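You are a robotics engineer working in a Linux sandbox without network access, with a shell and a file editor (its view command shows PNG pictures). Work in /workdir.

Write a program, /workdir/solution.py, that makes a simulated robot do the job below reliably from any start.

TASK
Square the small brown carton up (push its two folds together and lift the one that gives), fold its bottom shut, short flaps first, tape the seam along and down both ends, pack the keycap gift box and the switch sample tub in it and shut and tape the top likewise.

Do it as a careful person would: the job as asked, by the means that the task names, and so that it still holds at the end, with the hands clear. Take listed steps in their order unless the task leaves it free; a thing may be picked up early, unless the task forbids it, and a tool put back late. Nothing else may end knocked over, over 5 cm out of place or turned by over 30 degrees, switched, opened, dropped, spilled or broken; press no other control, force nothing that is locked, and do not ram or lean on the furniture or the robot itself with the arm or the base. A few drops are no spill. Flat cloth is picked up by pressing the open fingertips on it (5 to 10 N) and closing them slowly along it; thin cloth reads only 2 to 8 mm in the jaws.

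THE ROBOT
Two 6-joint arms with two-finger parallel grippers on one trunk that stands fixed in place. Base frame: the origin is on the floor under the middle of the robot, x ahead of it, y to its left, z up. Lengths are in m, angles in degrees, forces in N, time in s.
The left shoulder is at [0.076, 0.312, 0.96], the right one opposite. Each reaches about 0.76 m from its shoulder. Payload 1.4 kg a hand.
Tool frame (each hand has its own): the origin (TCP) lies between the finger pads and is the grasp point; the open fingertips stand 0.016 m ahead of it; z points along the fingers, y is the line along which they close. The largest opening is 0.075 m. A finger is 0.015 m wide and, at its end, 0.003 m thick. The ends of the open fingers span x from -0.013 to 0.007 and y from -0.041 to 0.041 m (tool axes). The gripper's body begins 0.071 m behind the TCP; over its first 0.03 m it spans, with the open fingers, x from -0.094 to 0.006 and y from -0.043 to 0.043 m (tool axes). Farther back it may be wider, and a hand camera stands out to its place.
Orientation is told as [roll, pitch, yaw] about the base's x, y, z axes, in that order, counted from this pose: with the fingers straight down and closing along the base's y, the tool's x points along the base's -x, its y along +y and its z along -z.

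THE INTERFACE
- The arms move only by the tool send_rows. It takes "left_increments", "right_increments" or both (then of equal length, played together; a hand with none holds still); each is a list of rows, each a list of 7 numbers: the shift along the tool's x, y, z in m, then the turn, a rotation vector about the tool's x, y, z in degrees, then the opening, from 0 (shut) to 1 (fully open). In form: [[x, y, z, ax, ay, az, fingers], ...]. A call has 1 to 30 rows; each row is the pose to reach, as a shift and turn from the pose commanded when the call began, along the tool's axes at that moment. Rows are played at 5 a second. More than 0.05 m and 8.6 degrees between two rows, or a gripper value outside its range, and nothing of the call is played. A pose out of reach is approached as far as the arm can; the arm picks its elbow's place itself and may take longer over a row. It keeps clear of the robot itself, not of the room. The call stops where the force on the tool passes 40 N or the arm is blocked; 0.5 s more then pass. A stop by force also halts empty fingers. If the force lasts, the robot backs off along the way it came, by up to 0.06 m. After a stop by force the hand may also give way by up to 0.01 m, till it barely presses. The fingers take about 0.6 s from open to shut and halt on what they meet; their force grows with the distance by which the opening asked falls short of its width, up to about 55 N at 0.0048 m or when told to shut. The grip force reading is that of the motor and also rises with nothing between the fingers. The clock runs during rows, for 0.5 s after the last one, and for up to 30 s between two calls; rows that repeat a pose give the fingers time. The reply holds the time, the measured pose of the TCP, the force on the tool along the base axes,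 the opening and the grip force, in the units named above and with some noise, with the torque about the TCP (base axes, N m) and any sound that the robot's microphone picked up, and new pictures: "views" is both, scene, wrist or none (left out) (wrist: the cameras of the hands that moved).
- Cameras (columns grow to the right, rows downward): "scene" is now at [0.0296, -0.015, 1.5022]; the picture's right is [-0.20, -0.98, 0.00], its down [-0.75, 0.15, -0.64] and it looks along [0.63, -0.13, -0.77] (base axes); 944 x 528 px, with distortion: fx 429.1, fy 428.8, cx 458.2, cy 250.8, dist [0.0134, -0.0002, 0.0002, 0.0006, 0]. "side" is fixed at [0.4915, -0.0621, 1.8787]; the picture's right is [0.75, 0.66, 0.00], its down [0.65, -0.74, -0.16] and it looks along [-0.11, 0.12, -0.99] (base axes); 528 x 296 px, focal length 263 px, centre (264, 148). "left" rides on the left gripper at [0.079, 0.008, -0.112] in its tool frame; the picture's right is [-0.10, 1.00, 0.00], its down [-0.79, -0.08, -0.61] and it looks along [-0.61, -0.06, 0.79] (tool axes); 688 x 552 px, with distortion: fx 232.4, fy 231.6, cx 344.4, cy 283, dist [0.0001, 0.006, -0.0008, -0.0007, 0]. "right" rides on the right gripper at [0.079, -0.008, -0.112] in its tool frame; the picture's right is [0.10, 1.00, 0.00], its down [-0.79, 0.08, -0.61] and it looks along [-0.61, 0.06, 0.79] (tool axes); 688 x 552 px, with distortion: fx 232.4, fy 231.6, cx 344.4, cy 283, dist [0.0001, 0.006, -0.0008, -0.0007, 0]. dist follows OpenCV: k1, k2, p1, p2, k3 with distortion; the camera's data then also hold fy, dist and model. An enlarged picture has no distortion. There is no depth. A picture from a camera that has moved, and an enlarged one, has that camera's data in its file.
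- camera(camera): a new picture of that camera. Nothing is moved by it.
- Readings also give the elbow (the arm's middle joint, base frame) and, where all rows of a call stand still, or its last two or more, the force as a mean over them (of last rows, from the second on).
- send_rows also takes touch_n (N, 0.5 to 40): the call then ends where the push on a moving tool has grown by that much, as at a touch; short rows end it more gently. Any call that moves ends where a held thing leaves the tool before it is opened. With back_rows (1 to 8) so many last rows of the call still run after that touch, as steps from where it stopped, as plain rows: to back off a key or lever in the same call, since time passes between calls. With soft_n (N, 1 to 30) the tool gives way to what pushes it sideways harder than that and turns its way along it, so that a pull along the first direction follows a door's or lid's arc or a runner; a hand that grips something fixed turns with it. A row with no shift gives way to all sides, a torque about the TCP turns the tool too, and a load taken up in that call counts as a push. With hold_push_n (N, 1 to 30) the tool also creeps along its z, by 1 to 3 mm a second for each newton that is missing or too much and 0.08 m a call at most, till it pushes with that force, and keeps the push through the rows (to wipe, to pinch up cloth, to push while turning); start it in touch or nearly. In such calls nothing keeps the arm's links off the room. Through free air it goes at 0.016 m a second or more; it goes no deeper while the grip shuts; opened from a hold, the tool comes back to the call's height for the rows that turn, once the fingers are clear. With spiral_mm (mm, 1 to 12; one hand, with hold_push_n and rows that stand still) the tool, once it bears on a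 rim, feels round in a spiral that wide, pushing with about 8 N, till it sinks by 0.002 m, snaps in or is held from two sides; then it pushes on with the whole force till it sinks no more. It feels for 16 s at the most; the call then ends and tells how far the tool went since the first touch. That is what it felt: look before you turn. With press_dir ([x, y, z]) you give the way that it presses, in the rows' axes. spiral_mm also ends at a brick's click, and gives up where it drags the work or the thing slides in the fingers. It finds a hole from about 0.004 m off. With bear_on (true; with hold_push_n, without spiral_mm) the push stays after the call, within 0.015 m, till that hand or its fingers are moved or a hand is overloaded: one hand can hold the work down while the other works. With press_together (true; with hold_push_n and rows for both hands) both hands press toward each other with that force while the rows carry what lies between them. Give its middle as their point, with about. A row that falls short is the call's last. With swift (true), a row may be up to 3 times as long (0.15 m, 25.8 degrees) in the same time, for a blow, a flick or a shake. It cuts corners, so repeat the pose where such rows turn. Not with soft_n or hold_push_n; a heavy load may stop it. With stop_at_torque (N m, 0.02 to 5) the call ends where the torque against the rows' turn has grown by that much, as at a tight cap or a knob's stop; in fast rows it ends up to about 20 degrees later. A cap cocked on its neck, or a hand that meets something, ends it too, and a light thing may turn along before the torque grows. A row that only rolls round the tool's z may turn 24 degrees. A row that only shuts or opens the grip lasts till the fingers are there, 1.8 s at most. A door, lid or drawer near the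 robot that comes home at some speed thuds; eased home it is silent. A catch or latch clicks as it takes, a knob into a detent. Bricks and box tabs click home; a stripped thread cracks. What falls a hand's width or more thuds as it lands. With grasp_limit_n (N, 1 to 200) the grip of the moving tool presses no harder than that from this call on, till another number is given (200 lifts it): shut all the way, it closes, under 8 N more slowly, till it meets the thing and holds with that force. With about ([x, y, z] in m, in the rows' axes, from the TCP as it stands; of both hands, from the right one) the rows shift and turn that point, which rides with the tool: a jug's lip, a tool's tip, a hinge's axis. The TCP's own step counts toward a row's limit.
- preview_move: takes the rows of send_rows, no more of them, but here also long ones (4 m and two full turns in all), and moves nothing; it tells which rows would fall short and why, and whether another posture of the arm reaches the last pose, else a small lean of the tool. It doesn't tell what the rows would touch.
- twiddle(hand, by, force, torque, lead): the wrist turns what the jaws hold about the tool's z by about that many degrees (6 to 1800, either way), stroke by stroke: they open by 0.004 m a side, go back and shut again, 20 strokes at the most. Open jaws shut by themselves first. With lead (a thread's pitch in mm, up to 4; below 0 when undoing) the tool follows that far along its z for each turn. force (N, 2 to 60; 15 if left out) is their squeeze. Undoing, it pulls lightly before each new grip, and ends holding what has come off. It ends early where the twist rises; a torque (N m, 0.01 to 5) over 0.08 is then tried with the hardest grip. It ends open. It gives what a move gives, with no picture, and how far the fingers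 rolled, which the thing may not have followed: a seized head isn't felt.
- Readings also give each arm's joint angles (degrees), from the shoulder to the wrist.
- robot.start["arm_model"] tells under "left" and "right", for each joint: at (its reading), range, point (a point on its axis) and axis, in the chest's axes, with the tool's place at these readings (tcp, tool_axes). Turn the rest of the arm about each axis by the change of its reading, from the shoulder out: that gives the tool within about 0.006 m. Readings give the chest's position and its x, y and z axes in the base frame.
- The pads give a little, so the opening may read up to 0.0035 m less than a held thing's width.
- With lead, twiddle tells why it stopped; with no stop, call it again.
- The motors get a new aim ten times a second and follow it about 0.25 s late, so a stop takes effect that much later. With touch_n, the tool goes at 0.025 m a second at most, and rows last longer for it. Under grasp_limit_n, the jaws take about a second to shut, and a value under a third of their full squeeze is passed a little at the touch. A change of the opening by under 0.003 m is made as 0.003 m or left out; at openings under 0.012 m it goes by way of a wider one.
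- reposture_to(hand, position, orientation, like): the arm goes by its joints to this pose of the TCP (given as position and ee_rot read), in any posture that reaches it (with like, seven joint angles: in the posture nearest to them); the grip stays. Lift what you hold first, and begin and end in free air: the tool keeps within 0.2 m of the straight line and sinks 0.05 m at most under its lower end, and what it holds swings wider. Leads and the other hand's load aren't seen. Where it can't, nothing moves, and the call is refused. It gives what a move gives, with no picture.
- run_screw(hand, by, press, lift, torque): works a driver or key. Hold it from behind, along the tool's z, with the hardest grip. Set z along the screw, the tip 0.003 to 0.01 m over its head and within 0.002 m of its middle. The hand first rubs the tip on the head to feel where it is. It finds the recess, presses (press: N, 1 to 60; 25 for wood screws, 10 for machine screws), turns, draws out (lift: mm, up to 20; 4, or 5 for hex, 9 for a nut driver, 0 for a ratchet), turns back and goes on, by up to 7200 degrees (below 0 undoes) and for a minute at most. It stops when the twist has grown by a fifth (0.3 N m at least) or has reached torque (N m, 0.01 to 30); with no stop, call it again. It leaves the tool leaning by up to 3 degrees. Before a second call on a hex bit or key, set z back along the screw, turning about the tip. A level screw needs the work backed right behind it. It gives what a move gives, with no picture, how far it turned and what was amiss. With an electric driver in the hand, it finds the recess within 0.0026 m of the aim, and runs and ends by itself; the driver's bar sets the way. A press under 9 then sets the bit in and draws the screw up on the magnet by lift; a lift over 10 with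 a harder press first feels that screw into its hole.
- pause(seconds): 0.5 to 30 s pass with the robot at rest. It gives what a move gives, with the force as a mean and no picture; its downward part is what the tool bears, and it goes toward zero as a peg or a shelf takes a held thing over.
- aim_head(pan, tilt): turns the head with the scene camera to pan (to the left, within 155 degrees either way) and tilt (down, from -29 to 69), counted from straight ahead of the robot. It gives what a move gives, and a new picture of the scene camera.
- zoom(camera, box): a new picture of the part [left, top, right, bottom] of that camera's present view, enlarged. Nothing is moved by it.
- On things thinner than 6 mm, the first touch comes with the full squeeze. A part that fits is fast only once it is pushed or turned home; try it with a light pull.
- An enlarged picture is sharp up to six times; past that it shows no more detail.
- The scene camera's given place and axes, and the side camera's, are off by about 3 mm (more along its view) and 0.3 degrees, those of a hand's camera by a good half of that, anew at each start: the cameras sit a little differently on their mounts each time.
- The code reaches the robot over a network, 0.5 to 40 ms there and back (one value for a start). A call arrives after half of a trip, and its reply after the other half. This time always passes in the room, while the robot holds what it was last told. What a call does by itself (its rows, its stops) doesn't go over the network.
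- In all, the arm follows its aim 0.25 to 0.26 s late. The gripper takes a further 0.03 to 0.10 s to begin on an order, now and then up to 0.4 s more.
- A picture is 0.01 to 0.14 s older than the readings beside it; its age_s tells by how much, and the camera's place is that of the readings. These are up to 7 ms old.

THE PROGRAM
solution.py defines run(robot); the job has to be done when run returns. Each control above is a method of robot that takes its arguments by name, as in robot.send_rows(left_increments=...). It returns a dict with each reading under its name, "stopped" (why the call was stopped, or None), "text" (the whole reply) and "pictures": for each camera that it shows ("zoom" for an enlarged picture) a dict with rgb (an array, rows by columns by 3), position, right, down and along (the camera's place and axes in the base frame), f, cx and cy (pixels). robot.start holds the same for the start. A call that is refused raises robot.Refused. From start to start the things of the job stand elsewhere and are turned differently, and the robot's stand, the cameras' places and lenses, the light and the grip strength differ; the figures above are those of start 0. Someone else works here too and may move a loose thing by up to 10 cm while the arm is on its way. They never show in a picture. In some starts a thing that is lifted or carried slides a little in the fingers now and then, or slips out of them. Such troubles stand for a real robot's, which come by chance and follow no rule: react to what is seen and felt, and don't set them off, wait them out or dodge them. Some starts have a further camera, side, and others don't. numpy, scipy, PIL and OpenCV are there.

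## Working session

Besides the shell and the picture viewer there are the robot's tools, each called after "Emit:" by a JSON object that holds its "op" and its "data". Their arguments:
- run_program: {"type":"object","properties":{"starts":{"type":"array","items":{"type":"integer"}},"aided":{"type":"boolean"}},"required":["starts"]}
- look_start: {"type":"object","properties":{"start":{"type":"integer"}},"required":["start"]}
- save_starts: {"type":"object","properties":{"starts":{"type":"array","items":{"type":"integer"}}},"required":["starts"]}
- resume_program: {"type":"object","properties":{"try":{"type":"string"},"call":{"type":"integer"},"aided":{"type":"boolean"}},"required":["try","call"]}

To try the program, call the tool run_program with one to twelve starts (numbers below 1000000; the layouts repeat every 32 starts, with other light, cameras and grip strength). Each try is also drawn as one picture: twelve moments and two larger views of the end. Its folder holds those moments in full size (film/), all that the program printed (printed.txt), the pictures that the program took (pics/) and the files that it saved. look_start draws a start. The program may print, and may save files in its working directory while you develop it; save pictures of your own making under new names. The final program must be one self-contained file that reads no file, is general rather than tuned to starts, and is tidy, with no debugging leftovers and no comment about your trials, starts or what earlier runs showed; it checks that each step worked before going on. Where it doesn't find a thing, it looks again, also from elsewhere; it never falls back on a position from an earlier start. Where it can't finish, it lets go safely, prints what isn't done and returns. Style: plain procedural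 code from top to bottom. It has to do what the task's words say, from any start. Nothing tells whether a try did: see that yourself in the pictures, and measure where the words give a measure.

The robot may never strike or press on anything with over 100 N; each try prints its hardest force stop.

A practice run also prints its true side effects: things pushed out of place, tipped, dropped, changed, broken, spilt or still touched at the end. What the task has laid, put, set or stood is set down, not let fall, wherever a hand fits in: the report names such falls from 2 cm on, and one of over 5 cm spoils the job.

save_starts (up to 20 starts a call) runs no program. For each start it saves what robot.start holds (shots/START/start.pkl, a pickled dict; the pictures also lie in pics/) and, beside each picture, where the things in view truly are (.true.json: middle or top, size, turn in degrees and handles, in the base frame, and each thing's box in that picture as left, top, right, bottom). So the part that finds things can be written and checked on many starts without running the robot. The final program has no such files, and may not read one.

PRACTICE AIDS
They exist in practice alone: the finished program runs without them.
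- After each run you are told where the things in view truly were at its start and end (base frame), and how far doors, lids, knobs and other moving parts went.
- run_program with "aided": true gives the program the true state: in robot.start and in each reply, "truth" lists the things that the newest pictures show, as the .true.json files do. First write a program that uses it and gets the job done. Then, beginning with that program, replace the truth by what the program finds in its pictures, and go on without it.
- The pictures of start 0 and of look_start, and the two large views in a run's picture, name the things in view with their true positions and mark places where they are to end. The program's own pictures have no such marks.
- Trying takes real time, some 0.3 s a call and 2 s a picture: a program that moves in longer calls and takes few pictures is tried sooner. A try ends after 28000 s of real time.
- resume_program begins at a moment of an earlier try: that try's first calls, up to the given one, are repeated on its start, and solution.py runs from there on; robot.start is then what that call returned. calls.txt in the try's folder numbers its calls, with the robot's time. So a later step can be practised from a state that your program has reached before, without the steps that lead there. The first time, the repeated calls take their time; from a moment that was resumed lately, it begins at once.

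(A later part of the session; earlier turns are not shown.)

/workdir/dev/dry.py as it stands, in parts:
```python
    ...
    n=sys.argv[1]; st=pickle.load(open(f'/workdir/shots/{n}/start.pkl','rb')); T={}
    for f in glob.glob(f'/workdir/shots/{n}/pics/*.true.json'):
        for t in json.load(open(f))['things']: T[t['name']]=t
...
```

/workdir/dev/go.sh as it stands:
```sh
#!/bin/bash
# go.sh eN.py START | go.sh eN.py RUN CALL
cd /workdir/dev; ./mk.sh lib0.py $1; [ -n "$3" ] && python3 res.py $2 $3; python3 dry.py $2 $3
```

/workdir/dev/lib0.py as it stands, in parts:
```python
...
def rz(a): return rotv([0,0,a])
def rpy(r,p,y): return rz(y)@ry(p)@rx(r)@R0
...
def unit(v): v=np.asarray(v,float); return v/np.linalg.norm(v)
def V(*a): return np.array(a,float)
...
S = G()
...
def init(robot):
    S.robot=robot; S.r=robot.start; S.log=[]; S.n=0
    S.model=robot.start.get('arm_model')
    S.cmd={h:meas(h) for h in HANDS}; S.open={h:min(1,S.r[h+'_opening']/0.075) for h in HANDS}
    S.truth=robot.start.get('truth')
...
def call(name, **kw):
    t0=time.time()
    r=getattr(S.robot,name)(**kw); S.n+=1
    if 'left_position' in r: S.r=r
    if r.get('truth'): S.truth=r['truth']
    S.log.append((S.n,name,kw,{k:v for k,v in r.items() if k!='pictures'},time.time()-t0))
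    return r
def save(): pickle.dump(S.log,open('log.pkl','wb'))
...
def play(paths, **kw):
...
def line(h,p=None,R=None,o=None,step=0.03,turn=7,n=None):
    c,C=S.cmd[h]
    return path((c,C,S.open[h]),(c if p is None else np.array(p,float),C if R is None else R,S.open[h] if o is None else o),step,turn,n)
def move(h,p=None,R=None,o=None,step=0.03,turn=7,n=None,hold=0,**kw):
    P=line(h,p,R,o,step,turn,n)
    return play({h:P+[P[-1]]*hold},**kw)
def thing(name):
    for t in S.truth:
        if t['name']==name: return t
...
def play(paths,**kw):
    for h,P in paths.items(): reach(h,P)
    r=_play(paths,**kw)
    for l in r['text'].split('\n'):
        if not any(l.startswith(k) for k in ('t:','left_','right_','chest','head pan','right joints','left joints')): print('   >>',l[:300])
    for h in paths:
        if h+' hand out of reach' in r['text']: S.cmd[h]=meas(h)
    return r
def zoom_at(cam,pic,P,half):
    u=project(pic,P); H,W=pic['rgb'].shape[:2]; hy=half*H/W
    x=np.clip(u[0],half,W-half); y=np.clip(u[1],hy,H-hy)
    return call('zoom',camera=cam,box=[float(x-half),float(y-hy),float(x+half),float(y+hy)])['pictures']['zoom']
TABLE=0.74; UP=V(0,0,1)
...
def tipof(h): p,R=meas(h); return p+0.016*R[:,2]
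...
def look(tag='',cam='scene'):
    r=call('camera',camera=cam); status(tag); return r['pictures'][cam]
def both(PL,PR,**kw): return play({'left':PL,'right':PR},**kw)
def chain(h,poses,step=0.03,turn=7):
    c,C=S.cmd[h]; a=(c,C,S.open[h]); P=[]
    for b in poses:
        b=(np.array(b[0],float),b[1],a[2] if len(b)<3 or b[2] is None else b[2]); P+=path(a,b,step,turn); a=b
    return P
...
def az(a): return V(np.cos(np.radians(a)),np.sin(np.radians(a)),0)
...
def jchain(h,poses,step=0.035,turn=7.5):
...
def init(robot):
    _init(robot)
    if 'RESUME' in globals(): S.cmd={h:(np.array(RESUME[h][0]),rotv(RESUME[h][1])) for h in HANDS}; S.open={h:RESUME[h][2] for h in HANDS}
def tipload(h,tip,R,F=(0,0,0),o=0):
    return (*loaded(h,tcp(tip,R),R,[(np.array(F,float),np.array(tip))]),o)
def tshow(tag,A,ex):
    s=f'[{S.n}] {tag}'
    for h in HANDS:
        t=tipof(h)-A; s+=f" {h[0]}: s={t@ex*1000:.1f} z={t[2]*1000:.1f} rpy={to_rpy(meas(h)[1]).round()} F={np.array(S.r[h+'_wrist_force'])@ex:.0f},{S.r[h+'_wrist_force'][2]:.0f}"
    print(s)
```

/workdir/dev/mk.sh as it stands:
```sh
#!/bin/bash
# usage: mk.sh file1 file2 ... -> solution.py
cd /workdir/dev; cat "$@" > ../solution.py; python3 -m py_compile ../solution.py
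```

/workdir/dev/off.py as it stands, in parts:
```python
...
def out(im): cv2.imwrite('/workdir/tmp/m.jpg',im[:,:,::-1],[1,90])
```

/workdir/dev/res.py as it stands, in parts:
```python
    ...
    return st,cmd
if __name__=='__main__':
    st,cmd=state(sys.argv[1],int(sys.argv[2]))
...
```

View /workdir/tmp/m.jpg

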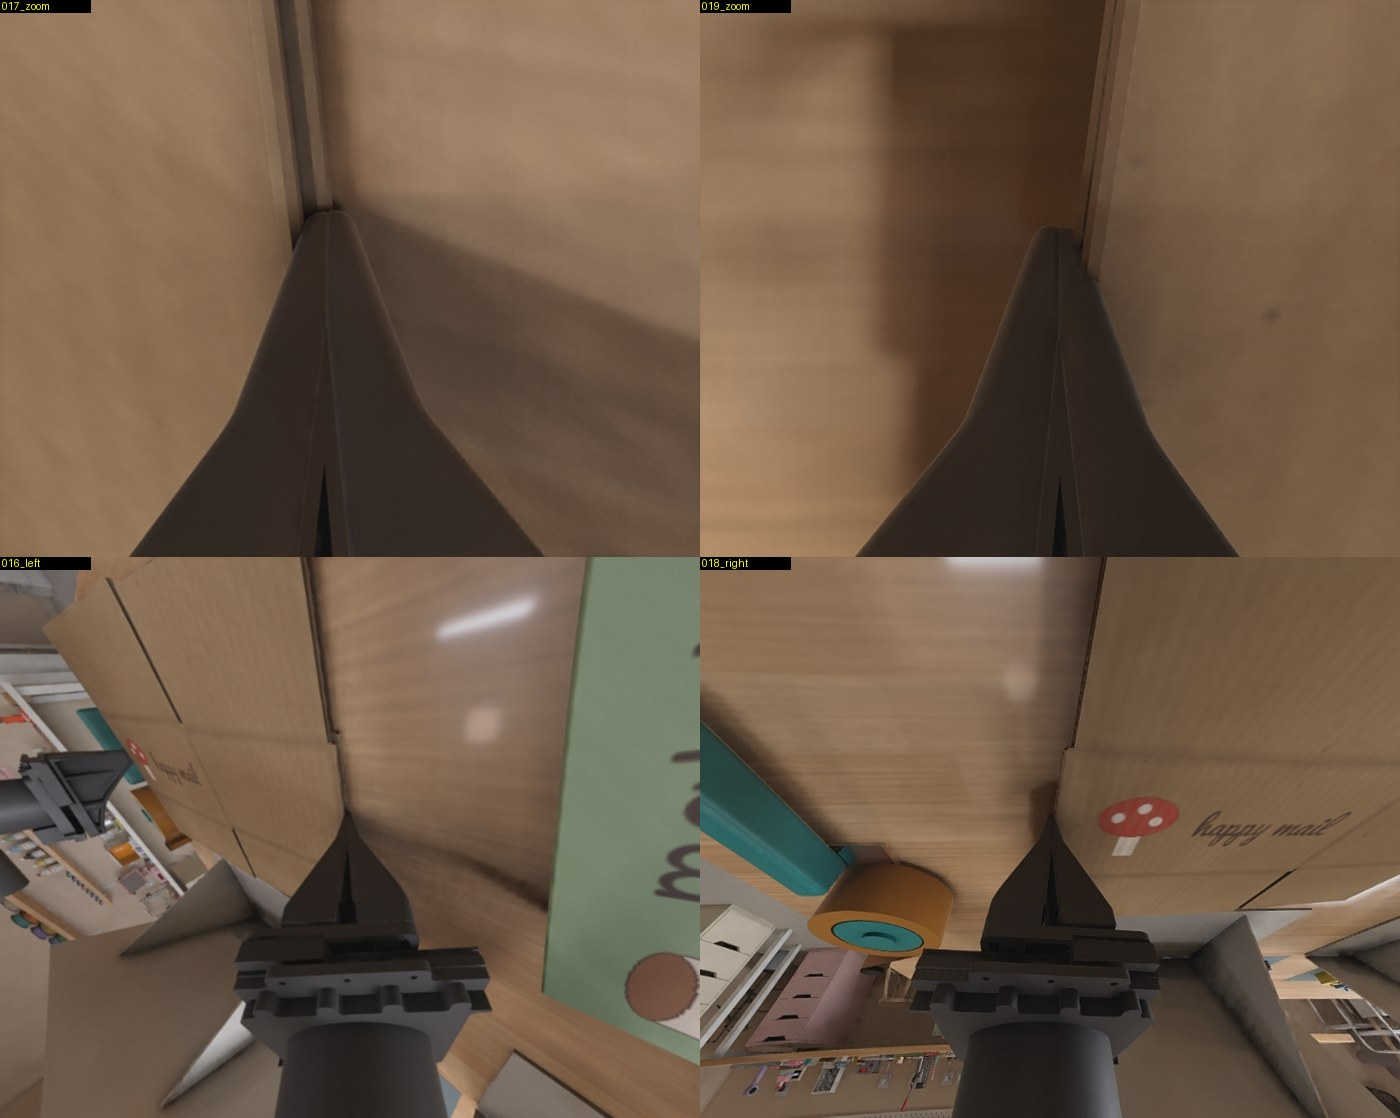

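```bash
cd /workdir/dev; cat > e7.py <<'E'
def run(robot):
    init(robot)
    try:
        t=thing('small brown carton'); cc=np.array(t['centre']); cc[2]=TABLE; Y=rz(t['yaw']+90); ex=Y@V(0,-1,0); ez=Y@V(1,0,0)
        A=cc-0.11*ex; RL=Y@rpy(-38,0,0); RR=Y@rpy(40,0,0)
        l=A-0.008*ex; r=A+0.385*ex
        both(jchain('left',[tipload('left',l+0.06*UP,RL)])+[],jchain('right',[tipload('right',r+0.06*UP,RR)]))
        both(chain('left',[tipload('left',l+0.015*UP,RL)]),chain('right',[tipload('right',r+0.015*UP,RR)]))
        both(chain('left',[tipload('left',l,RL,-6*UP)],0.004),chain('right',[tipload('right',r,RR,-4*UP)],0.004)); tshow('down',A,ex)
        zl=tipof('left')[2]-TABLE; zr=tipof('right')[2]-TABLE; l=l+zl*UP; r=r+zr*UP
        move('left',*tipload('left',l,RL,-14*UP+6*ex),step=0.004)
        for dz in (0.0035,0.005,0.0065,0.008):
            move('right',*tipload('right',r+dz*UP,RR),step=0.003)
            r1=r-0.022*ex+dz*UP
            move('right',*tipload('right',r1,RR,-1*ex),step=0.003); tshow(f'dz{dz}',A,ex)
            s=call('camera',camera='right')['pictures']['right']; zoom_at('right',s,tipof('right'),45)
            move('right',*tipload('right',r1,RR,-12*ex),step=0.003); tshow('push',A,ex)
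            move('right',*tipload('right',r1+0.015*UP,RR,-12*ex+UP),step=0.003); tshow('lift',A,ex); look()
            if thing('small brown carton back wall')['now']<177: break
            move('right',*tipload('right',r1,RR,-1*ex),step=0.006)
    finally:
        save()
E
./go.sh e7.py 3
```

```text
dry ok 36 calls 51 s; margins {'left': 9, 'right': 15}
```

Emit:
{"op": "run_program", "data": {"starts": [3], "aided": true}}

```text
start 3: the program ran to its end; ended at 52 s after 36 calls; force stops 0; side effects: parcel carton is still touched; picture: runs/022_start3/film.png
truly, at the start (base frame, m): small brown carton middle [0.407, -0.033, 0.742], turned -95.0 degrees; keycap gift box middle [0.382, 0.204, 0.758], turned -169.0 degrees; small brown carton inside top [0.363, -0.029, 0.818], turned -95.0 degrees; switch sample tub middle [0.513, 0.301, 0.761], turned 41.0 degrees; folded green t-shirt middle [0.386, 0.564, 0.77], turned -89.0 degrees; folded green t-shirt middle [0.383, 0.555, 0.75], turned -91.0 degrees; teal tape gun middle [0.473, -0.458, 0.769], turned -2.0 degrees; small brown carton right bottom flap middle [0.306, -0.21, 0.744], turned to -0.0 degrees (shut 90.0, open 0.0); small brown carton right wall middle [0.391, -0.218, 0.744], turned to 2.0 degrees (shut 90.0, open 0.0); small brown carton back bottom flap middle [0.306, -0.175, 0.751], turned to 0.0 degrees (shut 90.0, open 0.0); small brown carton back wall middle [0.394, -0.183, 0.751], turned to 178.0 degrees (shut 90.0, open 0.0); small brown carton back top flap middle [0.483, -0.19, 0.751], turned to 0.0 degrees (shut 90.0, open 0.0)
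truly, at the end (base frame, m): small brown carton middle [0.409, -0.02, 0.742], turned -95.0 degrees; keycap gift box middle [0.382, 0.204, 0.758], turned -169.0 degrees; small brown carton inside top [0.364, -0.016, 0.818], turned -95.0 degrees; switch sample tub middle [0.513, 0.301, 0.761], turned 41.0 degrees; small brown carton left wall middle [0.412, 0.015, 0.748], turned to 2.0 degrees (shut 90.0, open 0.0); small brown carton right wall middle [0.391, -0.205, 0.744], turned to 2.0 degrees (shut 90.0, open 0.0); small brown carton left bottom flap middle [0.327, 0.023, 0.748], turned to 0.0 degrees (shut 90.0, open 0.0); small brown carton left top flap middle [0.496, 0.007, 0.748], turned to 0.0 degrees (shut 90.0, open 0.0); small brown carton back wall middle [0.394, -0.169, 0.751], turned to 178.0 degrees (shut 90.0, open 0.0); small brown carton right bottom flap middle [0.307, -0.196, 0.744], turned to -0.0 degrees (shut 90.0, open 0.0); small brown carton front bottom flap middle [0.32, -0.012, 0.742], turned to 0.1 degrees (shut 90.0, open 0.0); small brown carton back top flap middle [0.483, -0.178, 0.751], turned to 0.1 degrees (shut 90.0, open 0.0); small brown carton front top flap middle [0.497, -0.029, 0.742], turned to 0.0 degrees (shut 90.0, open 0.0); small brown carton back bottom flap middle [0.306, -0.161, 0.751], turned to 0.1 degrees (shut 90.0, open 0.0); teal tape gun middle [0.473, -0.458, 0.769], turned -2.0 degrees; macro pad leaflet middle [0.671, -0.15, 0.873], turned 90.0 degrees
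truly, parts that move: small brown carton right bottom flap turns from 90 (shut) to 0 (open) degrees: -0 at the start, -0.1 to -0 on the way, -0 at the end; small brown carton right wall turns from 90 (shut) to 0 (open) degrees: 2 at the start, 2 to 2 on the way, 2 at the end; small brown carton back bottom flap turns from 90 (shut) to 0 (open) degrees: 0 at the start, 0 to 0.1 on the way, 0.1 at the end; small brown carton back wall turns from 90 (shut) to 0 (open) degrees: 178 at the start, 178 to 178 on the way, 178 at the end; small brown carton back top flap turns from 90 (shut) to 0 (open) degrees: 0 at the start, 0 to 0.1 on the way, 0.1 at the end; small brown carton left wall turns from 90 (shut) to 0 (open) degrees: 2 at the start, 2 to 2 on the way, 2 at the end; small brown carton left top flap turns from 90 (shut) to 0 (open) degrees: 0 at the start, 0 to 0 on the way, 0 at the end; small brown carton left bottom flap turns from 90 (shut) to 0 (open) degrees: 0 at the start, 0 to 0 on the way, 0 at the end
[3] down l: s=-12.5 z=-1.5 rpy=[-37.   0.  -5.] F=-3,12 r: s=389.9 z=-0.2 rpy=[39. -1. -5.] F=3,12
[6] dz0.0035 l: s=-11.4 z=-3.0 rpy=[-38.   1.  -5.] F=-11,22 r: s=362.5 z=3.9 rpy=[40.  0. -5.] F=2,-1
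[9] push l: s=-11.2 z=-3.1 rpy=[-38.   0.  -5.] F=-11,22 r: s=351.6 z=10.6 rpy=[43.  1. -5.] F=9,0
[10] lift l: s=-10.4 z=-2.9 rpy=[-38.   0.  -5.] F=-10,21 r: s=333.1 z=41.8 rpy=[49.  3. -7.] F=0,-1
[11]  C=409,-20,742 y-95 t0 Kw=178.0 Lw=2.0 Rw=2.0
[14] dz0.005 l: s=-10.4 z=-2.9 rpy=[-38.   0.  -5.] F=-11,21 r: s=360.8 z=6.1 rpy=[40.  0. -5.] F=1,-2
[17] push l: s=-9.9 z=-2.9 rpy=[-38.   0.  -5.] F=-10,20 r: s=339.5 z=21.3 rpy=[47.  2. -6.] F=-0,0
[18] lift l: s=-9.9 z=-2.9 rpy=[-38.   0.  -5.] F=-10,22 r: s=332.3 z=43.7 rpy=[50.  4. -7.] F=-0,-2
[19]  C=409,-20,742 y-95 t0 Kw=178.0 Lw=2.0 Rw=2.0
[22] dz0.0065 l: s=-9.9 z=-2.9 rpy=[-38.   0.  -5.] F=-10,22 r: s=361.0 z=7.2 rpy=[40.  0. -5.] F=2,-1
[25] push l: s=-9.9 z=-2.9 rpy=[-38.   0.  -5.] F=-11,21 r: s=333.9 z=28.7 rpy=[49.  3. -7.] F=-0,1
[26] lift l: s=-9.9 z=-2.9 rpy=[-38.   0.  -5.] F=-9,20 r: s=332.5 z=45.1 rpy=[50.  3. -7.] F=2,-3
[27]  C=409,-20,742 y-95 t0 Kw=178.0 Lw=2.0 Rw=2.0
[30] dz0.008 l: s=-9.9 z=-2.9 rpy=[-38.   0.  -5.] F=-10,21 r: s=360.8 z=9.5 rpy=[41.  0. -5.] F=1,-1
[33] push l: s=-9.9 z=-2.9 rpy=[-38.   0.  -5.] F=-10,20 r: s=334.1 z=30.1 rpy=[49.  3. -7.] F=1,0
[34] lift l: s=-9.9 z=-2.9 rpy=[-38.   0.  -5.] F=-10,20 r: s=332.2 z=46.6 rpy=[50.  4. -7.] F=0,-1
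[35]  C=409,-20,742 y-95 t0 Kw=178.0 Lw=2.0 Rw=2.0
```

```bash
cd /workdir/dev; cat > e7.py <<'E'
def run(robot):
    init(robot)
    try:
        t=thing('small brown carton'); cc=np.array(t['centre']); cc[2]=TABLE; Y=rz(t['yaw']+90); ex=Y@V(0,-1,0); ez=Y@V(1,0,0)
        A=cc-0.11*ex; RR=Y@rpy(5,-5,0); r=A+0.385*ex
        for tilt,o in ((38,0),(50,0),(28,0)):
            RL=Y@rpy(-tilt,0,0); l=A-0.004*ex
            both(jchain('left',[tipload('left',l+0.03*UP,RL)])+[],jchain('right',[tipload('right',r+0.03*UP,RR)]))
            both(chain('left',[tipload('left',l,RL,-6*UP)],0.005),chain('right',[tipload('right',r+0.003*UP,RR)],0.005))
            move('left',*tipload('left',l,RL,-10*UP+8*ex),step=0.004)
            r1=r-0.022*ex+0.003*UP
            move('right',*tipload('right',r1,RR,-5*ex),step=0.005); tshow(f'tilt{tilt}',A,ex)
            s=call('camera',camera='left')['pictures']['left']; zoom_at('left',s,tipof('left'),45)
            for f in (10,16,22):
                move('right',*tipload('right',r1+0.015*UP,RR,-f*ex),step=0.005); tshow(f'f{f}',A,ex)
            look()
            if thing('small brown carton back wall')['now']<177: break
            move('right',*tipload('right',r1,RR,-1*ex),step=0.01)
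            move('right',*tipload('right',r,RR),step=0.01); A=np.array(thing('small brown carton')['centre'])-0.11*ex; A[2]=TABLE
    finally:
        save()
E
./go.sh e7.py 3
```

```text
dry ok 36 calls 46 s; margins {'left': 10, 'right': 17}
```

Emit:
{"op": "run_program", "data": {"starts": [3], "aided": true}}

```text
start 3: the program ran to its end; ended at 14 s after 10 calls; force stops 0; side effects: parcel carton is still touched; parcel carton right is still touched; parcel carton back is still touched; picture: runs/023_start3/film.png
truly, at the start (base frame, m): small brown carton middle [0.407, -0.033, 0.742], turned -95.0 degrees; keycap gift box middle [0.382, 0.204, 0.758], turned -169.0 degrees; small brown carton inside top [0.363, -0.029, 0.818], turned -95.0 degrees; switch sample tub middle [0.513, 0.301, 0.761], turned 41.0 degrees; folded green t-shirt middle [0.386, 0.564, 0.77], turned -89.0 degrees; folded green t-shirt middle [0.383, 0.555, 0.75], turned -91.0 degrees; teal tape gun middle [0.473, -0.458, 0.769], turned -2.0 degrees; small brown carton right bottom flap middle [0.306, -0.21, 0.744], turned to -0.0 degrees (shut 90.0, open 0.0); small brown carton right wall middle [0.391, -0.218, 0.744], turned to 2.0 degrees (shut 90.0, open 0.0); small brown carton back bottom flap middle [0.306, -0.175, 0.751], turned to 0.0 degrees (shut 90.0, open 0.0); small brown carton back wall middle [0.394, -0.183, 0.751], turned to 178.0 degrees (shut 90.0, open 0.0); small brown carton back top flap middle [0.483, -0.19, 0.751], turned to 0.0 degrees (shut 90.0, open 0.0)
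truly, at the end (base frame, m): small brown carton middle [0.41, -0.019, 0.742], turned -95.0 degrees; keycap gift box middle [0.382, 0.204, 0.758], turned -169.0 degrees; small brown carton inside top [0.366, -0.015, 0.819], turned -95.0 degrees; switch sample tub middle [0.513, 0.301, 0.761], turned 41.0 degrees; small brown carton right wall middle [0.394, -0.203, 0.753], turned to 8.4 degrees (shut 90.0, open 0.0); small brown carton left wall middle [0.413, 0.017, 0.757], turned to 8.4 degrees (shut 90.0, open 0.0); small brown carton back wall middle [0.397, -0.167, 0.767], turned to 171.6 degrees (shut 90.0, open 0.0); small brown carton right bottom flap middle [0.309, -0.195, 0.752], turned to -0.0 degrees (shut 90.0, open 0.0); small brown carton left top flap middle [0.498, 0.009, 0.757], turned to -0.0 degrees (shut 90.0, open 0.0); small brown carton left bottom flap middle [0.329, 0.024, 0.757], turned to -0.0 degrees (shut 90.0, open 0.0); small brown carton back bottom flap middle [0.309, -0.159, 0.767], turned to -0.0 degrees (shut 90.0, open 0.0); small brown carton back top flap middle [0.486, -0.175, 0.767], turned to -0.0 degrees (shut 90.0, open 0.0); small brown carton front top flap middle [0.499, -0.027, 0.742], turned to 0.0 degrees (shut 90.0, open 0.0); small brown carton front bottom flap middle [0.322, -0.011, 0.742], turned to 0.1 degrees (shut 90.0, open 0.0); teal tape gun middle [0.473, -0.458, 0.769], turned -2.0 degrees; macro pad leaflet middle [0.671, -0.15, 0.873], turned 90.0 degrees
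truly, parts that move: small brown carton right bottom flap turns from 90 (shut) to 0 (open) degrees: -0 at the start, -0 to -0 on the way, -0 at the end; small brown carton right wall turns from 90 (shut) to 0 (open) degrees: 2 at the start, 2 to 8.4 on the way, 8.4 at the end; small brown carton back bottom flap turns from 90 (shut) to 0 (open) degrees: 0 at the start, 0 to 0 on the way, -0 at the end; small brown carton back wall turns from 90 (shut) to 0 (open) degrees: 178 at the start, 171.6 to 178 on the way, 171.6 at the end; small brown carton back top flap turns from 90 (shut) to 0 (open) degrees: 0 at the start, 0 to 0 on the way, -0 at the end; small brown carton left wall turns from 90 (shut) to 0 (open) degrees: 2 at the start, 2 to 8.4 on the way, 8.4 at the end; small brown carton left top flap turns from 90 (shut) to 0 (open) degrees: 0 at the start, 0 to 0 on the way, -0 at the end; small brown carton left bottom flap turns from 90 (shut) to 0 (open) degrees: 0 at the start, 0 to 0 on the way, -0 at the end
[4] tilt38 l: s=-2.8 z=-1.0 rpy=[-38.   0.  -5.] F=-9,13 r: s=361.5 z=3.7 rpy=[ 5. -5. -4.] F=6,1
[7] f10 l: s=-2.9 z=-1.0 rpy=[-38.  -0.  -5.] F=-10,14 r: s=359.5 z=18.0 rpy=[ 6. -5. -4.] F=11,-2
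[8] f16 l: s=-4.4 z=-0.7 rpy=[-38.  -0.  -6.] F=-13,14 r: s=355.0 z=19.3 rpy=[ 7. -5. -4.] F=16,1
[9] f22 l: s=-8.1 z=-1.0 rpy=[-37.  -0.  -6.] F=-16,17 r: s=348.5 z=20.9 rpy=[ 9. -5. -4.] F=19,1
[10]  C=410,-19,742 y-95 t0 Kw=171.6 Lw=8.4 Rw=8.4
```

```bash
cd /workdir/dev
cat > lay.py <<'E'
from off import *
def truth(n):
    T={}
    for f in glob.glob(f'/workdir/shots/{n}/pics/*.true.json'):
        for t in json.load(open(f))['things']: T[t['name']]=t
    return T
if __name__=='__main__':
  W=np.full((8*150,4*400,3),255,np.uint8)
  for n in range(32):
    T=truth(n); ox,oy=(n%4)*400,(n//4)*150; sc=260
    px=lambda P:np.array([[ox+170-p[1]*sc,oy+145-(p[0]-0.2)*sc] for p in P]).astype(np.int32)
    def box(c,yaw,a,b,col,off=(0,0)):
        R=rz(yaw); cv2.polylines(W,[px([np.array(c)+R@V(off[0]+i*a/2,off[1]+j*b/2,0) for i,j in ((1,1),(1,-1),(-1,-1),(-1,1))])],True,col,1,cv2.LINE_AA)
    c=T['small brown carton']; box(c['centre'],c['yaw'],0.37,0.251,(160,100,0),(0.075,0))
    for k,col in (('keycap gift box',(0,160,0)),('switch sample tub',(255,0,255)),('teal tape gun',(0,160,160)),('folded green t-shirt',(0,90,0))):
        if k in T: t=T[k]; box(t['centre'],t['yaw'],*t['size'][:2],col)
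    if 'folded green t-shirt' in T:
        s=T['folded green t-shirt']['centre']; edge=s[0]-0.153; ly=s[1]-0.705
        cv2.polylines(W,[px([(edge,0.65),(edge,ly-0.44),(0.75,ly-0.44)])],False,(0,0,0)); box((edge+0.40,ly,0),0,0.11,0.42,(120,120,120)); box((edge+0.40,ly+0.5,0),0,0.11,0.42,(120,120,120))
    cv2.line(W,*map(tuple,px([(0.2,0),(0.22,0)])),(255,0,0),2); cv2.putText(W,str(n),(ox+2,oy+14),0,0.5,(255,0,0))
  out(W)
E
python3 lay.py
```

```text
Traceback (most recent call last):
  File "/workdir/dev/lay.py", line 14, in <module>
    c=T['small brown carton']; box(c['centre'],c['yaw'],0.37,0.251,(160,100,0),(0.075,0))
      ~^^^^^^^^^^^^^^^^^^^^^^
KeyError: 'small brown carton'
```

View /workdir/tmp/m.jpg

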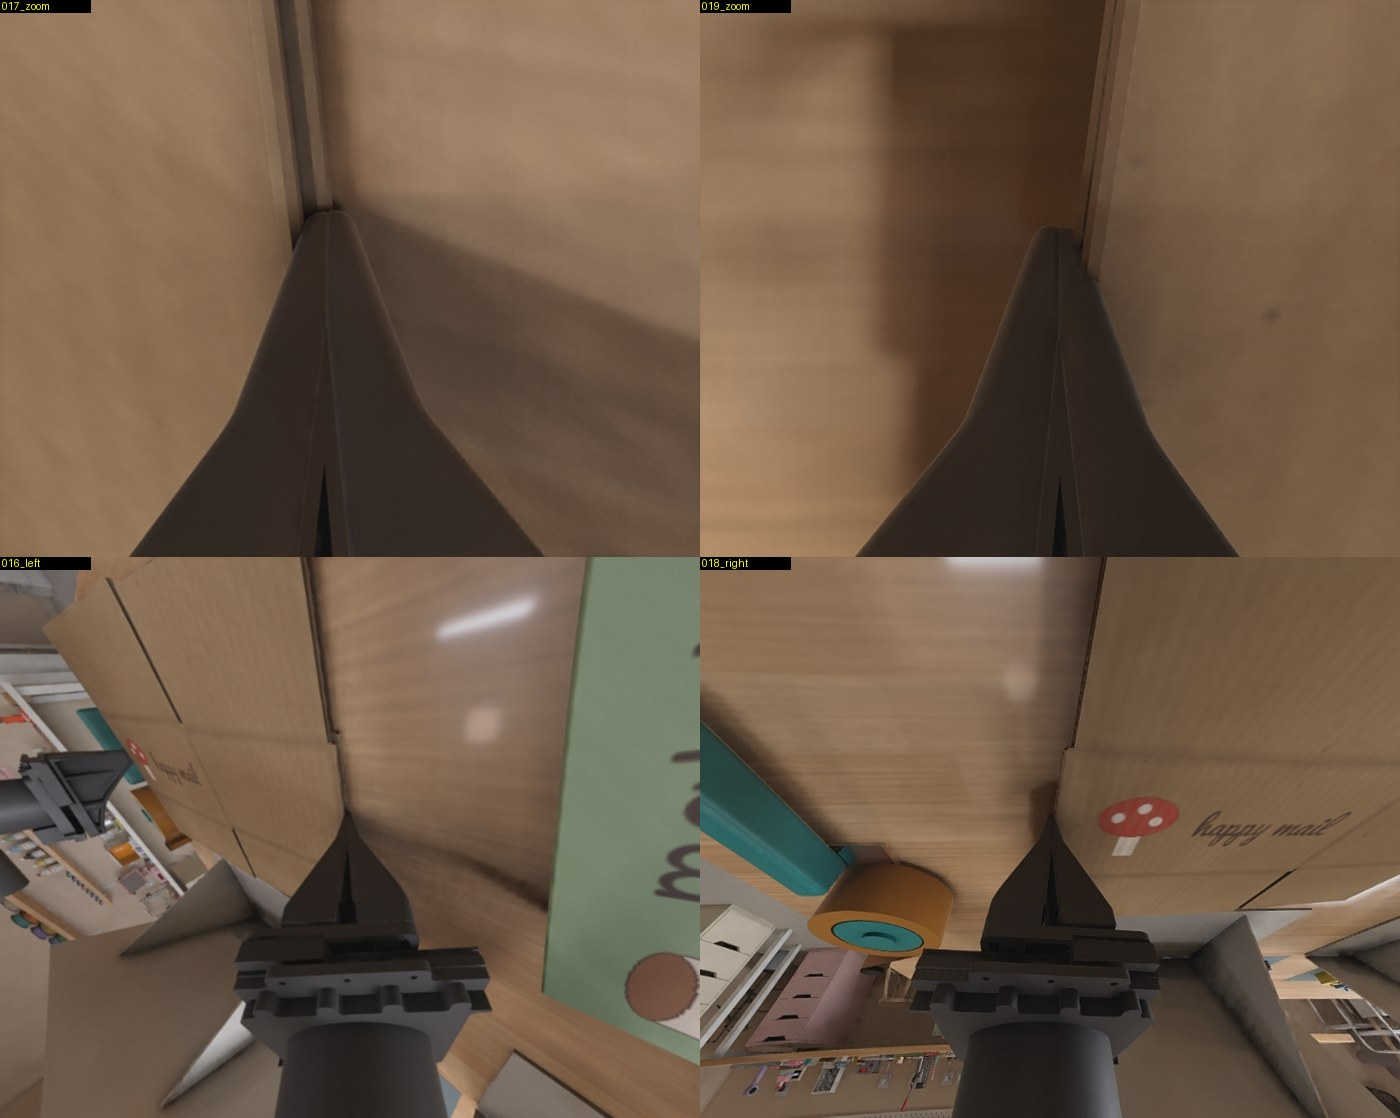

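```bash
cd /workdir/dev; python3 - <<'E'
s=open('lay.py').read()
s=s.replace("    return T\n","""    if 'small brown carton' not in T:
        for k,off in (('back wall',0.15),('left wall',-0.035)):
            b=T.get('small brown carton '+k)
            if b:
                ax=np.array(b['axis']); ax=ax*np.sign(ax[0]); yaw=np.degrees(np.arctan2(ax[1],ax[0]))-90
                T['small brown carton']={'centre':np.array(b['centre'])-off*az(yaw),'yaw':yaw}
    return T
""",1)
s=s.replace("    c=T['small brown carton']; box(","    c=T.get('small brown carton')\n    if c: box(")
open('lay.py','w').write(s)
E
python3 lay.py
```

```text
(no output)
```

View /workdir/tmp/m.jpg

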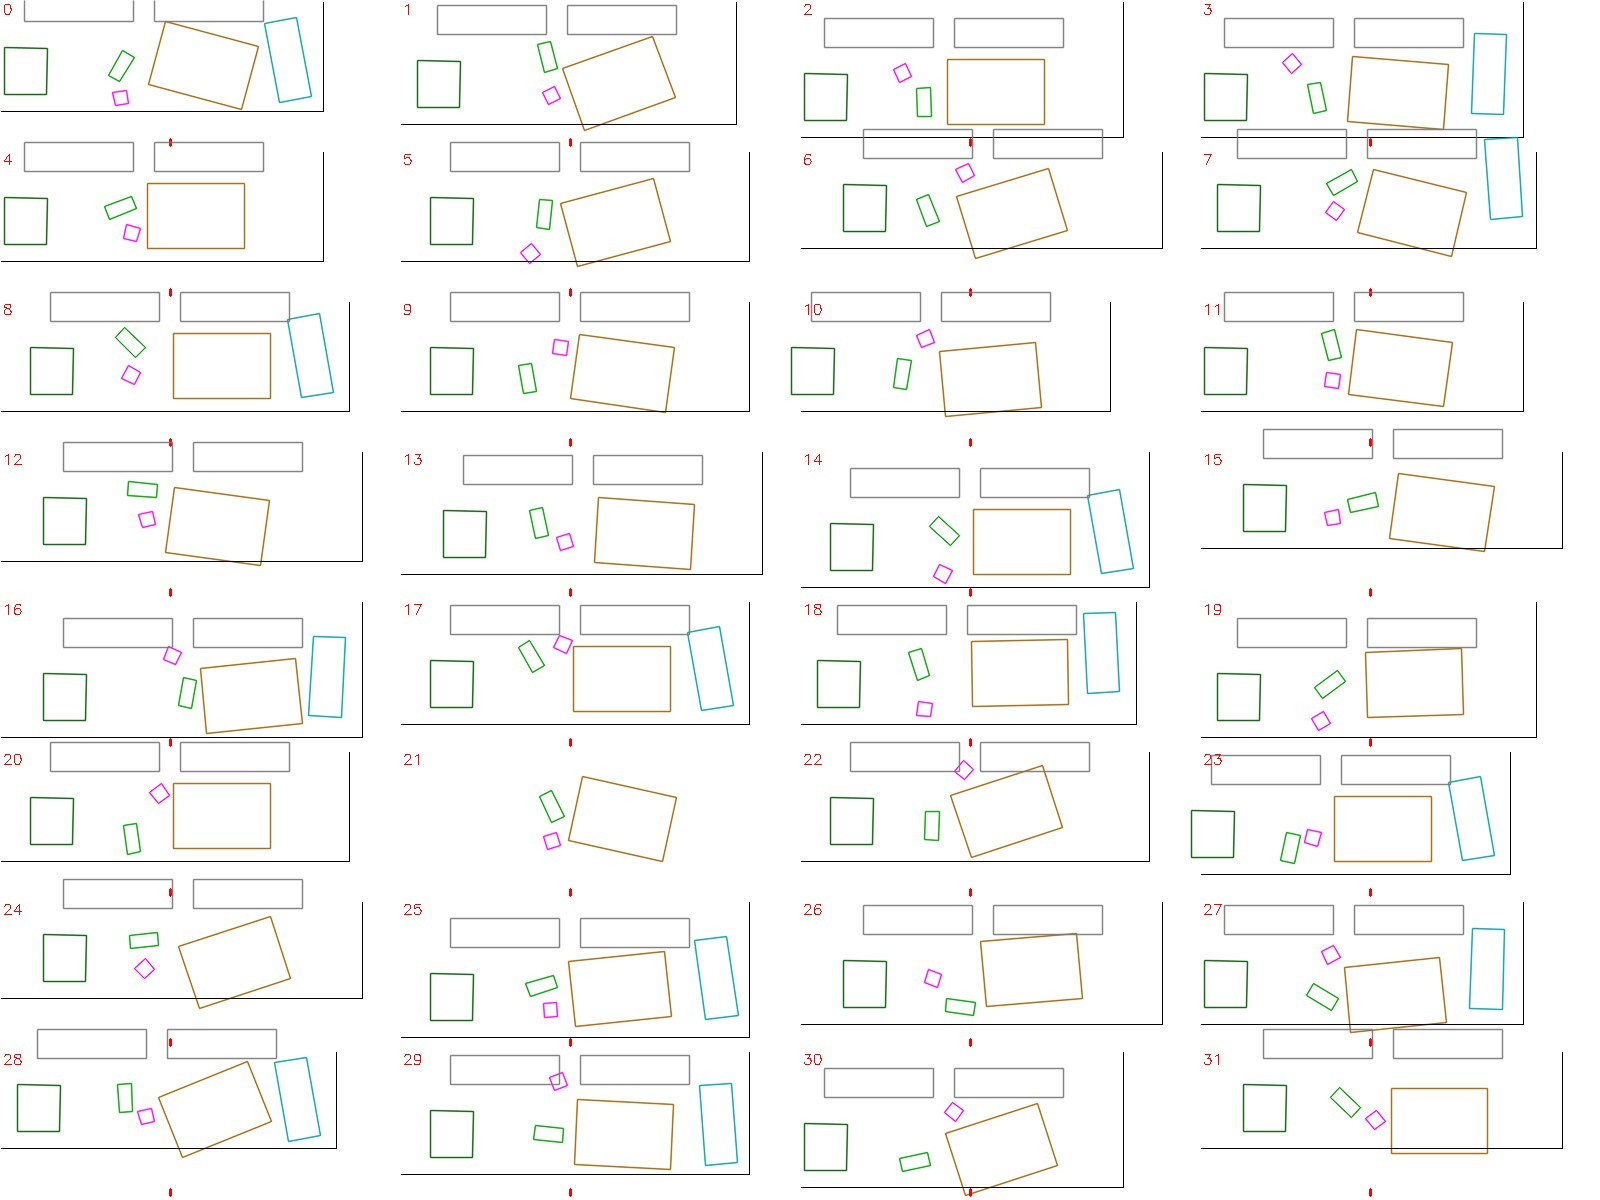

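```bash
cd /workdir/dev; cat > st1.py <<'E'
def square(cc,yaw,shift=0.12,top=140):
    Y=rz(yaw+90); ex=Y@V(0,-1,0); A=V(cc[0],cc[1],TABLE)-0.11*ex
    RLof=lambda t:Y@rpy(-t,0,0); RRof=lambda t,p=-5:Y@rpy(t,p,0)
    RL=RLof(38); RR=RRof(5); l=A-0.006*ex; r=A+0.385*ex
    both(jchain('left',[tipload('left',l+0.06*UP,RL)]),jchain('right',[tipload('right',r+0.08*UP,RR)]))
    both(chain('left',[tipload('left',l+0.015*UP,RL)]),chain('right',[tipload('right',r+0.015*UP,RR)]))
    both(chain('left',[tipload('left',l,RL,-6*UP)],0.005),chain('right',[tipload('right',r+0.003*UP,RR)],0.005))
    A=A-0.003*ex; l=A-0.003*ex; r=A+0.372*ex+0.003*UP
    both(chain('left',[tipload('left',l,RL,-11*UP+5*ex)],0.005),chain('right',[tipload('right',r,RR,-4*ex)],0.005))
    both(chain('left',[tipload('left',l,RL,-12*UP+12*ex)],0.005),chain('right',[tipload('right',r,RR,-14*ex),tipload('right',r+0.03*UP-0.003*ex,RR,-14*ex)],0.005)); tshow('broke',A,ex); look()
    PL=[];PR=[]
    def rtip(A,th,s): c,n=np.cos(np.radians(th)),np.sin(np.radians(th)); return A+(0.22+s*c+0.006*n)*ex+(0.0035+s*n-0.006*c)*UP,n*ex-c*UP
    for th in np.arange(15,113,2.5):
        a=A+shift*np.interp(th,[25,85],[0,1])*ex; f=np.interp(th,[13,30,60],[14,5,2])
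        tip,nr=rtip(a,th,np.interp(th,[40,90,112],[0.15,0.135,0.122]))
        PR.append(tipload('right',tip,RRof(np.interp(th,[60,100],[5,25]),np.interp(th,[15,80],[-5,-22])),-f*unit(ex+(th>60)*nr)))
        PL.append(tipload('left',a-0.003*ex+np.interp(th,[15,25],[0,0.002])*UP,RLof(np.interp(th,[70,105],[38,50])),f*ex-np.interp(th,[15,25],[12,0])*UP))
    A=a
    both(PL[:20],PR[:20]); tshow('mid',A,ex); look()
    both(PL[20:],PR[20:]); tshow('112',A,ex); look()
    play({'left':chain('left',[tipload('left',A-0.05*ex+0.02*UP,RLof(50)),tipload('left',A-0.16*ex+0.10*UP,RLof(38))])}); look('left away')
    PR=[]
    for th in np.arange(114,top+1,2):
        tip,nr=rtip(A,th,np.interp(th,[112,150],[0.122,0.10])); PR.append(tipload('right',tip,RRof(25,-22),-2*nr))
    play({'right':PR}); tshow('top',A,ex); look()
    PR=[tipload('right',rtip(A,th,0.12)[0],RRof(25,-22)) for th in np.arange(top-2,60,-3)]
    play({'right':PR}); look('rest')
E
cat > e7.py <<'E'
def run(robot):
    init(robot)
    try:
        t=thing('small brown carton'); square(t['centre'],t['yaw'])
    finally:
        save()
E
./go.sh "st1.py e7.py" 8;./go.sh "st1.py e7.py" 3
```

```text
[7] mid l: s=-42.1 z=6.0 rpy=[-39.  -0.  -0.] F=0,1 r: s=238.3 z=128.7 rpy=[  8. -17.  -0.] F=1,-0
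[8]  C=505,-125,742 y-90 t0 Kw=178.0
UNREACH left 1 20 [ 0.5045 -0.0891  0.7584] [-39.  -0.  -0.] [30. 89. 16. 52. 57. 37.]

    with contextlib.redirect_stdout(buf): runpy.run_path('/workdir/solution.py')['run'](f)
  File "/workdir/solution.py", line 266, in run
  File "/workdir/solution.py", line 255, in square
  File "/workdir/solution.py", line 143, in both
  File "/workdir/solution.py", line 122, in play
  File "/workdir/solution.py", line 173, in reach
 RuntimeError('unreachable')
dry ok 16 calls 31 s; margins {'left': 9, 'right': 16}
```

Emit:
{"op": "run_program", "data": {"starts": [3], "aided": true}}

```text
start 3: the program crashed; ended at 20 s after 13 calls; force stops 1, the hardest at 44 N; side effects: none; picture: runs/024_start3/film.png
truly, at the start (base frame, m): small brown carton middle [0.407, -0.033, 0.742], turned -95.0 degrees; keycap gift box middle [0.382, 0.204, 0.758], turned -169.0 degrees; small brown carton inside top [0.363, -0.029, 0.818], turned -95.0 degrees; switch sample tub middle [0.513, 0.301, 0.761], turned 41.0 degrees; folded green t-shirt middle [0.386, 0.564, 0.77], turned -89.0 degrees; folded green t-shirt middle [0.383, 0.555, 0.75], turned -91.0 degrees; teal tape gun middle [0.473, -0.458, 0.769], turned -2.0 degrees; small brown carton right bottom flap middle [0.306, -0.21, 0.744], turned to -0.0 degrees (shut 90.0, open 0.0); small brown carton right wall middle [0.391, -0.218, 0.744], turned to 2.0 degrees (shut 90.0, open 0.0); small brown carton back bottom flap middle [0.306, -0.175, 0.751], turned to 0.0 degrees (shut 90.0, open 0.0); small brown carton back wall middle [0.394, -0.183, 0.751], turned to 178.0 degrees (shut 90.0, open 0.0); small brown carton back top flap middle [0.483, -0.19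, 0.751], turned to 0.0 degrees (shut 90.0, open 0.0)
truly, at the end (base frame, m): small brown carton middle [0.407, -0.096, 0.742], turned -94.0 degrees; keycap gift box middle [0.382, 0.204, 0.758], turned -169.0 degrees; small brown carton inside top [0.362, -0.093, 0.818], turned -94.0 degrees; switch sample tub middle [0.513, 0.301, 0.761], turned 41.0 degrees; small brown carton back wall middle [0.396, -0.246, 0.751], turned to 178.0 degrees (shut 90.0, open 0.0); small brown carton back bottom flap middle [0.307, -0.24, 0.751], turned to 0.5 degrees (shut 90.0, open 0.0); small brown carton back top flap middle [0.484, -0.252, 0.751], turned to 0.5 degrees (shut 90.0, open 0.0); small brown carton left wall middle [0.409, -0.061, 0.748], turned to 2.0 degrees (shut 90.0, open 0.0); teal tape gun middle [0.473, -0.458, 0.769], turned -2.0 degrees; small brown carton left bottom flap middle [0.324, -0.055, 0.748], turned to 0.3 degrees (shut 90.0, open 0.0); small brown carton left top flap middle [0.494, -0.068, 0.748], turned to 0.3 degrees (shut 90.0, open 0.0); small brown carton front bottom flap middle [0.318, -0.09, 0.742], turned to 0.1 degrees (shut 90.0, open 0.0); small brown carton front top flap middle [0.495, -0.103, 0.742], turned to 0.1 degrees (shut 90.0, open 0.0); macro pad leaflet middle [0.671, -0.15, 0.873], turned 90.0 degrees; mould leaflet middle [0.671, 0.41, 0.873], turned 90.0 degrees; volume knob middle [0.808, 0.149, 0.748], turned 90.0 degrees
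truly, parts that move: small brown carton right bottom flap turns from 90 (shut) to 0 (open) degrees: -0 at the start, -0.1 to -0 on the way, -0 at the end; small brown carton right wall turns from 90 (shut) to 0 (open) degrees: 2 at the start, 2 to 2 on the way, 2 at the end; small brown carton back bottom flap turns from 90 (shut) to 0 (open) degrees: 0 at the start, 0 to 0.5 on the way, 0.5 at the end; small brown carton back wall turns from 90 (shut) to 0 (open) degrees: 178 at the start, 178 to 178 on the way, 178 at the end; small brown carton back top flap turns from 90 (shut) to 0 (open) degrees: 0 at the start, 0 to 0.5 on the way, 0.5 at the end; small brown carton left wall turns from 90 (shut) to 0 (open) degrees: 2 at the start, 2 to 2 on the way, 2 at the end; small brown carton left top flap turns from 90 (shut) to 0 (open) degrees: 0 at the start, 0 to 0.3 on the way, 0.3 at the end; small brown carton left bottom flap turns from 90 (shut) to 0 (open) degrees: 0 at the start, 0 to 0.3 on the way, 0.3 at the end
[5] broke l: s=-2.0 z=-1.1 rpy=[-38.  -0.  -5.] F=-14,16 r: s=356.9 z=34.2 rpy=[ 8. -5. -4.] F=14,-1
[6]  C=410,-22,750 y-95 t5 Kw=178.0 Lw=2.0 Rw=2.0
[7] mid l: s=-73.9 z=-0.2 rpy=[-33.  -1.  -4.] F=-26,20 r: s=261.9 z=127.2 rpy=[  2. -17.  -4.] F=9,2
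[8]  C=412,-60,778 y-96 t19 Kw=178.0 Lw=2.0 Rw=2.0
   >> stops so far: 1, the hardest at 44 N
   >> stopped in row 4 (left hand): the force on the tool passed its limit at 44 N (the readings are from after the stop); the commanded pose is now the measured one
[9] 112 l: s=-72.6 z=0.9 rpy=[-30.  -1.  -4.] F=-4,8 r: s=270.9 z=132.6 rpy=[  1. -19.  -3.] F=2,1
[10]  C=412,-75,743 y-96 t0 Kw=178.0 Lw=2.0 Rw=2.0
   >> stops so far: 1, the hardest at 44 N
[12] left away C=407,-96,742 y-94 t0 Kw=178.0 Lw=2.0 Rw=2.0
Traceback (most recent call last):
  File "solution.py", line 266, in run
    t=thing('small brown carton'); square(t['centre'],t['yaw'])
                                   ~~~~~~^^^^^^^^^^^^^^^^^^^^^^
  File "solution.py", line 260, in square
    play({'right':PR}); tshow('top',A,ex); look()
    ~~~~^^^^^^^^^^^^^^
  File "solution.py", line 123, in play
    r=_play(paths,**kw)
  File "solution.py", line 76, in play
    r=call('send_rows',**a,**k2)
  File "solution.py", line 51, in call
    r=getattr(S.robot,name)(**kw); S.n+=1
Refused: row 1 steps farther than a row can; nothing moved
```

```bash
cd /workdir/dev; cat > e9.py <<'E'
def trial(lt,lo,rt,dz,zr):
    look_=call('camera',camera='scene')
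    t=thing('small brown carton'); cc=np.array(t['centre']); cc[2]=TABLE; Y=rz(t['yaw']+90); ex=Y@V(0,-1,0)
    A=cc-0.11*ex; RL=Y@rpy(-lt,0,0); RR=Y@rpy(rt,-3,0); l=A-0.005*ex; r=A+0.385*ex+(zr+dz)*UP
    lo_=lambda p,F=(0,0,0): tipload('left',p+RL[:,1]*(-0.0375*lo),RL,F,lo)
    both(jchain('left',[lo_(l+0.02*UP)]),jchain('right',[tipload('right',r+0.02*UP,RR)]))
    both(chain('left',[lo_(l,-6*UP)],0.005),chain('right',[tipload('right',r,RR)],0.005))
    r=A+0.369*ex+(zr+dz)*UP
    both(chain('left',[lo_(l,-10*UP+5*ex)],0.005),chain('right',[tipload('right',r,RR,-5*ex),tipload('right',r+0.013*UP,RR,-6*ex)],0.005))
    res=None
    for f in (8,11,14,17,20,23):
        both(chain('left',[lo_(l,-(8+0.3*f)*UP+0.9*f*ex)],0.006),chain('right',[tipload('right',r+0.013*UP,RR,-f*ex)],0.006),views='wrist')
        w=thing('small brown carton back wall') or thing('small brown carton left wall'); F=np.array(S.r['right_wrist_force'])@ex
        if min(w['now'],180-w['now'])>3: res=f; break
        if F<f/3: res='slip'; break
    print((lt,lo,rt,dz),'->',res,'F',round(F),'th',min(w['now'],180-w['now']),'tilt',thing('small brown carton')['tilt'] if thing('small brown carton') else None)
    both(chain('left',[lo_(l,-6*UP)],0.01),chain('right',[tipload('right',r+0.013*UP,RR,-3*ex),tipload('right',r,RR,-3*ex),tipload('right',r+0.015*ex,RR)],0.01))
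    # push it back a little
    both(chain('left',[lo_(l+0.002*UP),lo_(l+0.002*UP+0.006*ex),lo_(l+0.02*UP-0.005*ex)],0.005),chain('right',[tipload('right',r+0.02*ex+0.02*UP,RR)],0.01))
def run(robot):
    init(robot)
    try:
        for a in [(38,0,3,0.003),(28,0,3,0.003),(50,0,3,0.003),(38,1,3,0.003),(50,1,3,0.003),(38,0,-5,0.003),(38,0,20,0.003),(38,0,20,0.0055),(38,0,20,0.007),(38,0,20,0.0085),(38,0,20,0.010)]:
            try: trial(*a,0.0)
            except RuntimeError as e: print(a,e)
    finally:
        save()
E
./go.sh "e9.py" 3
```

```text
dry ok 77 calls 122 s; margins {'left': 10, 'right': 17}
```

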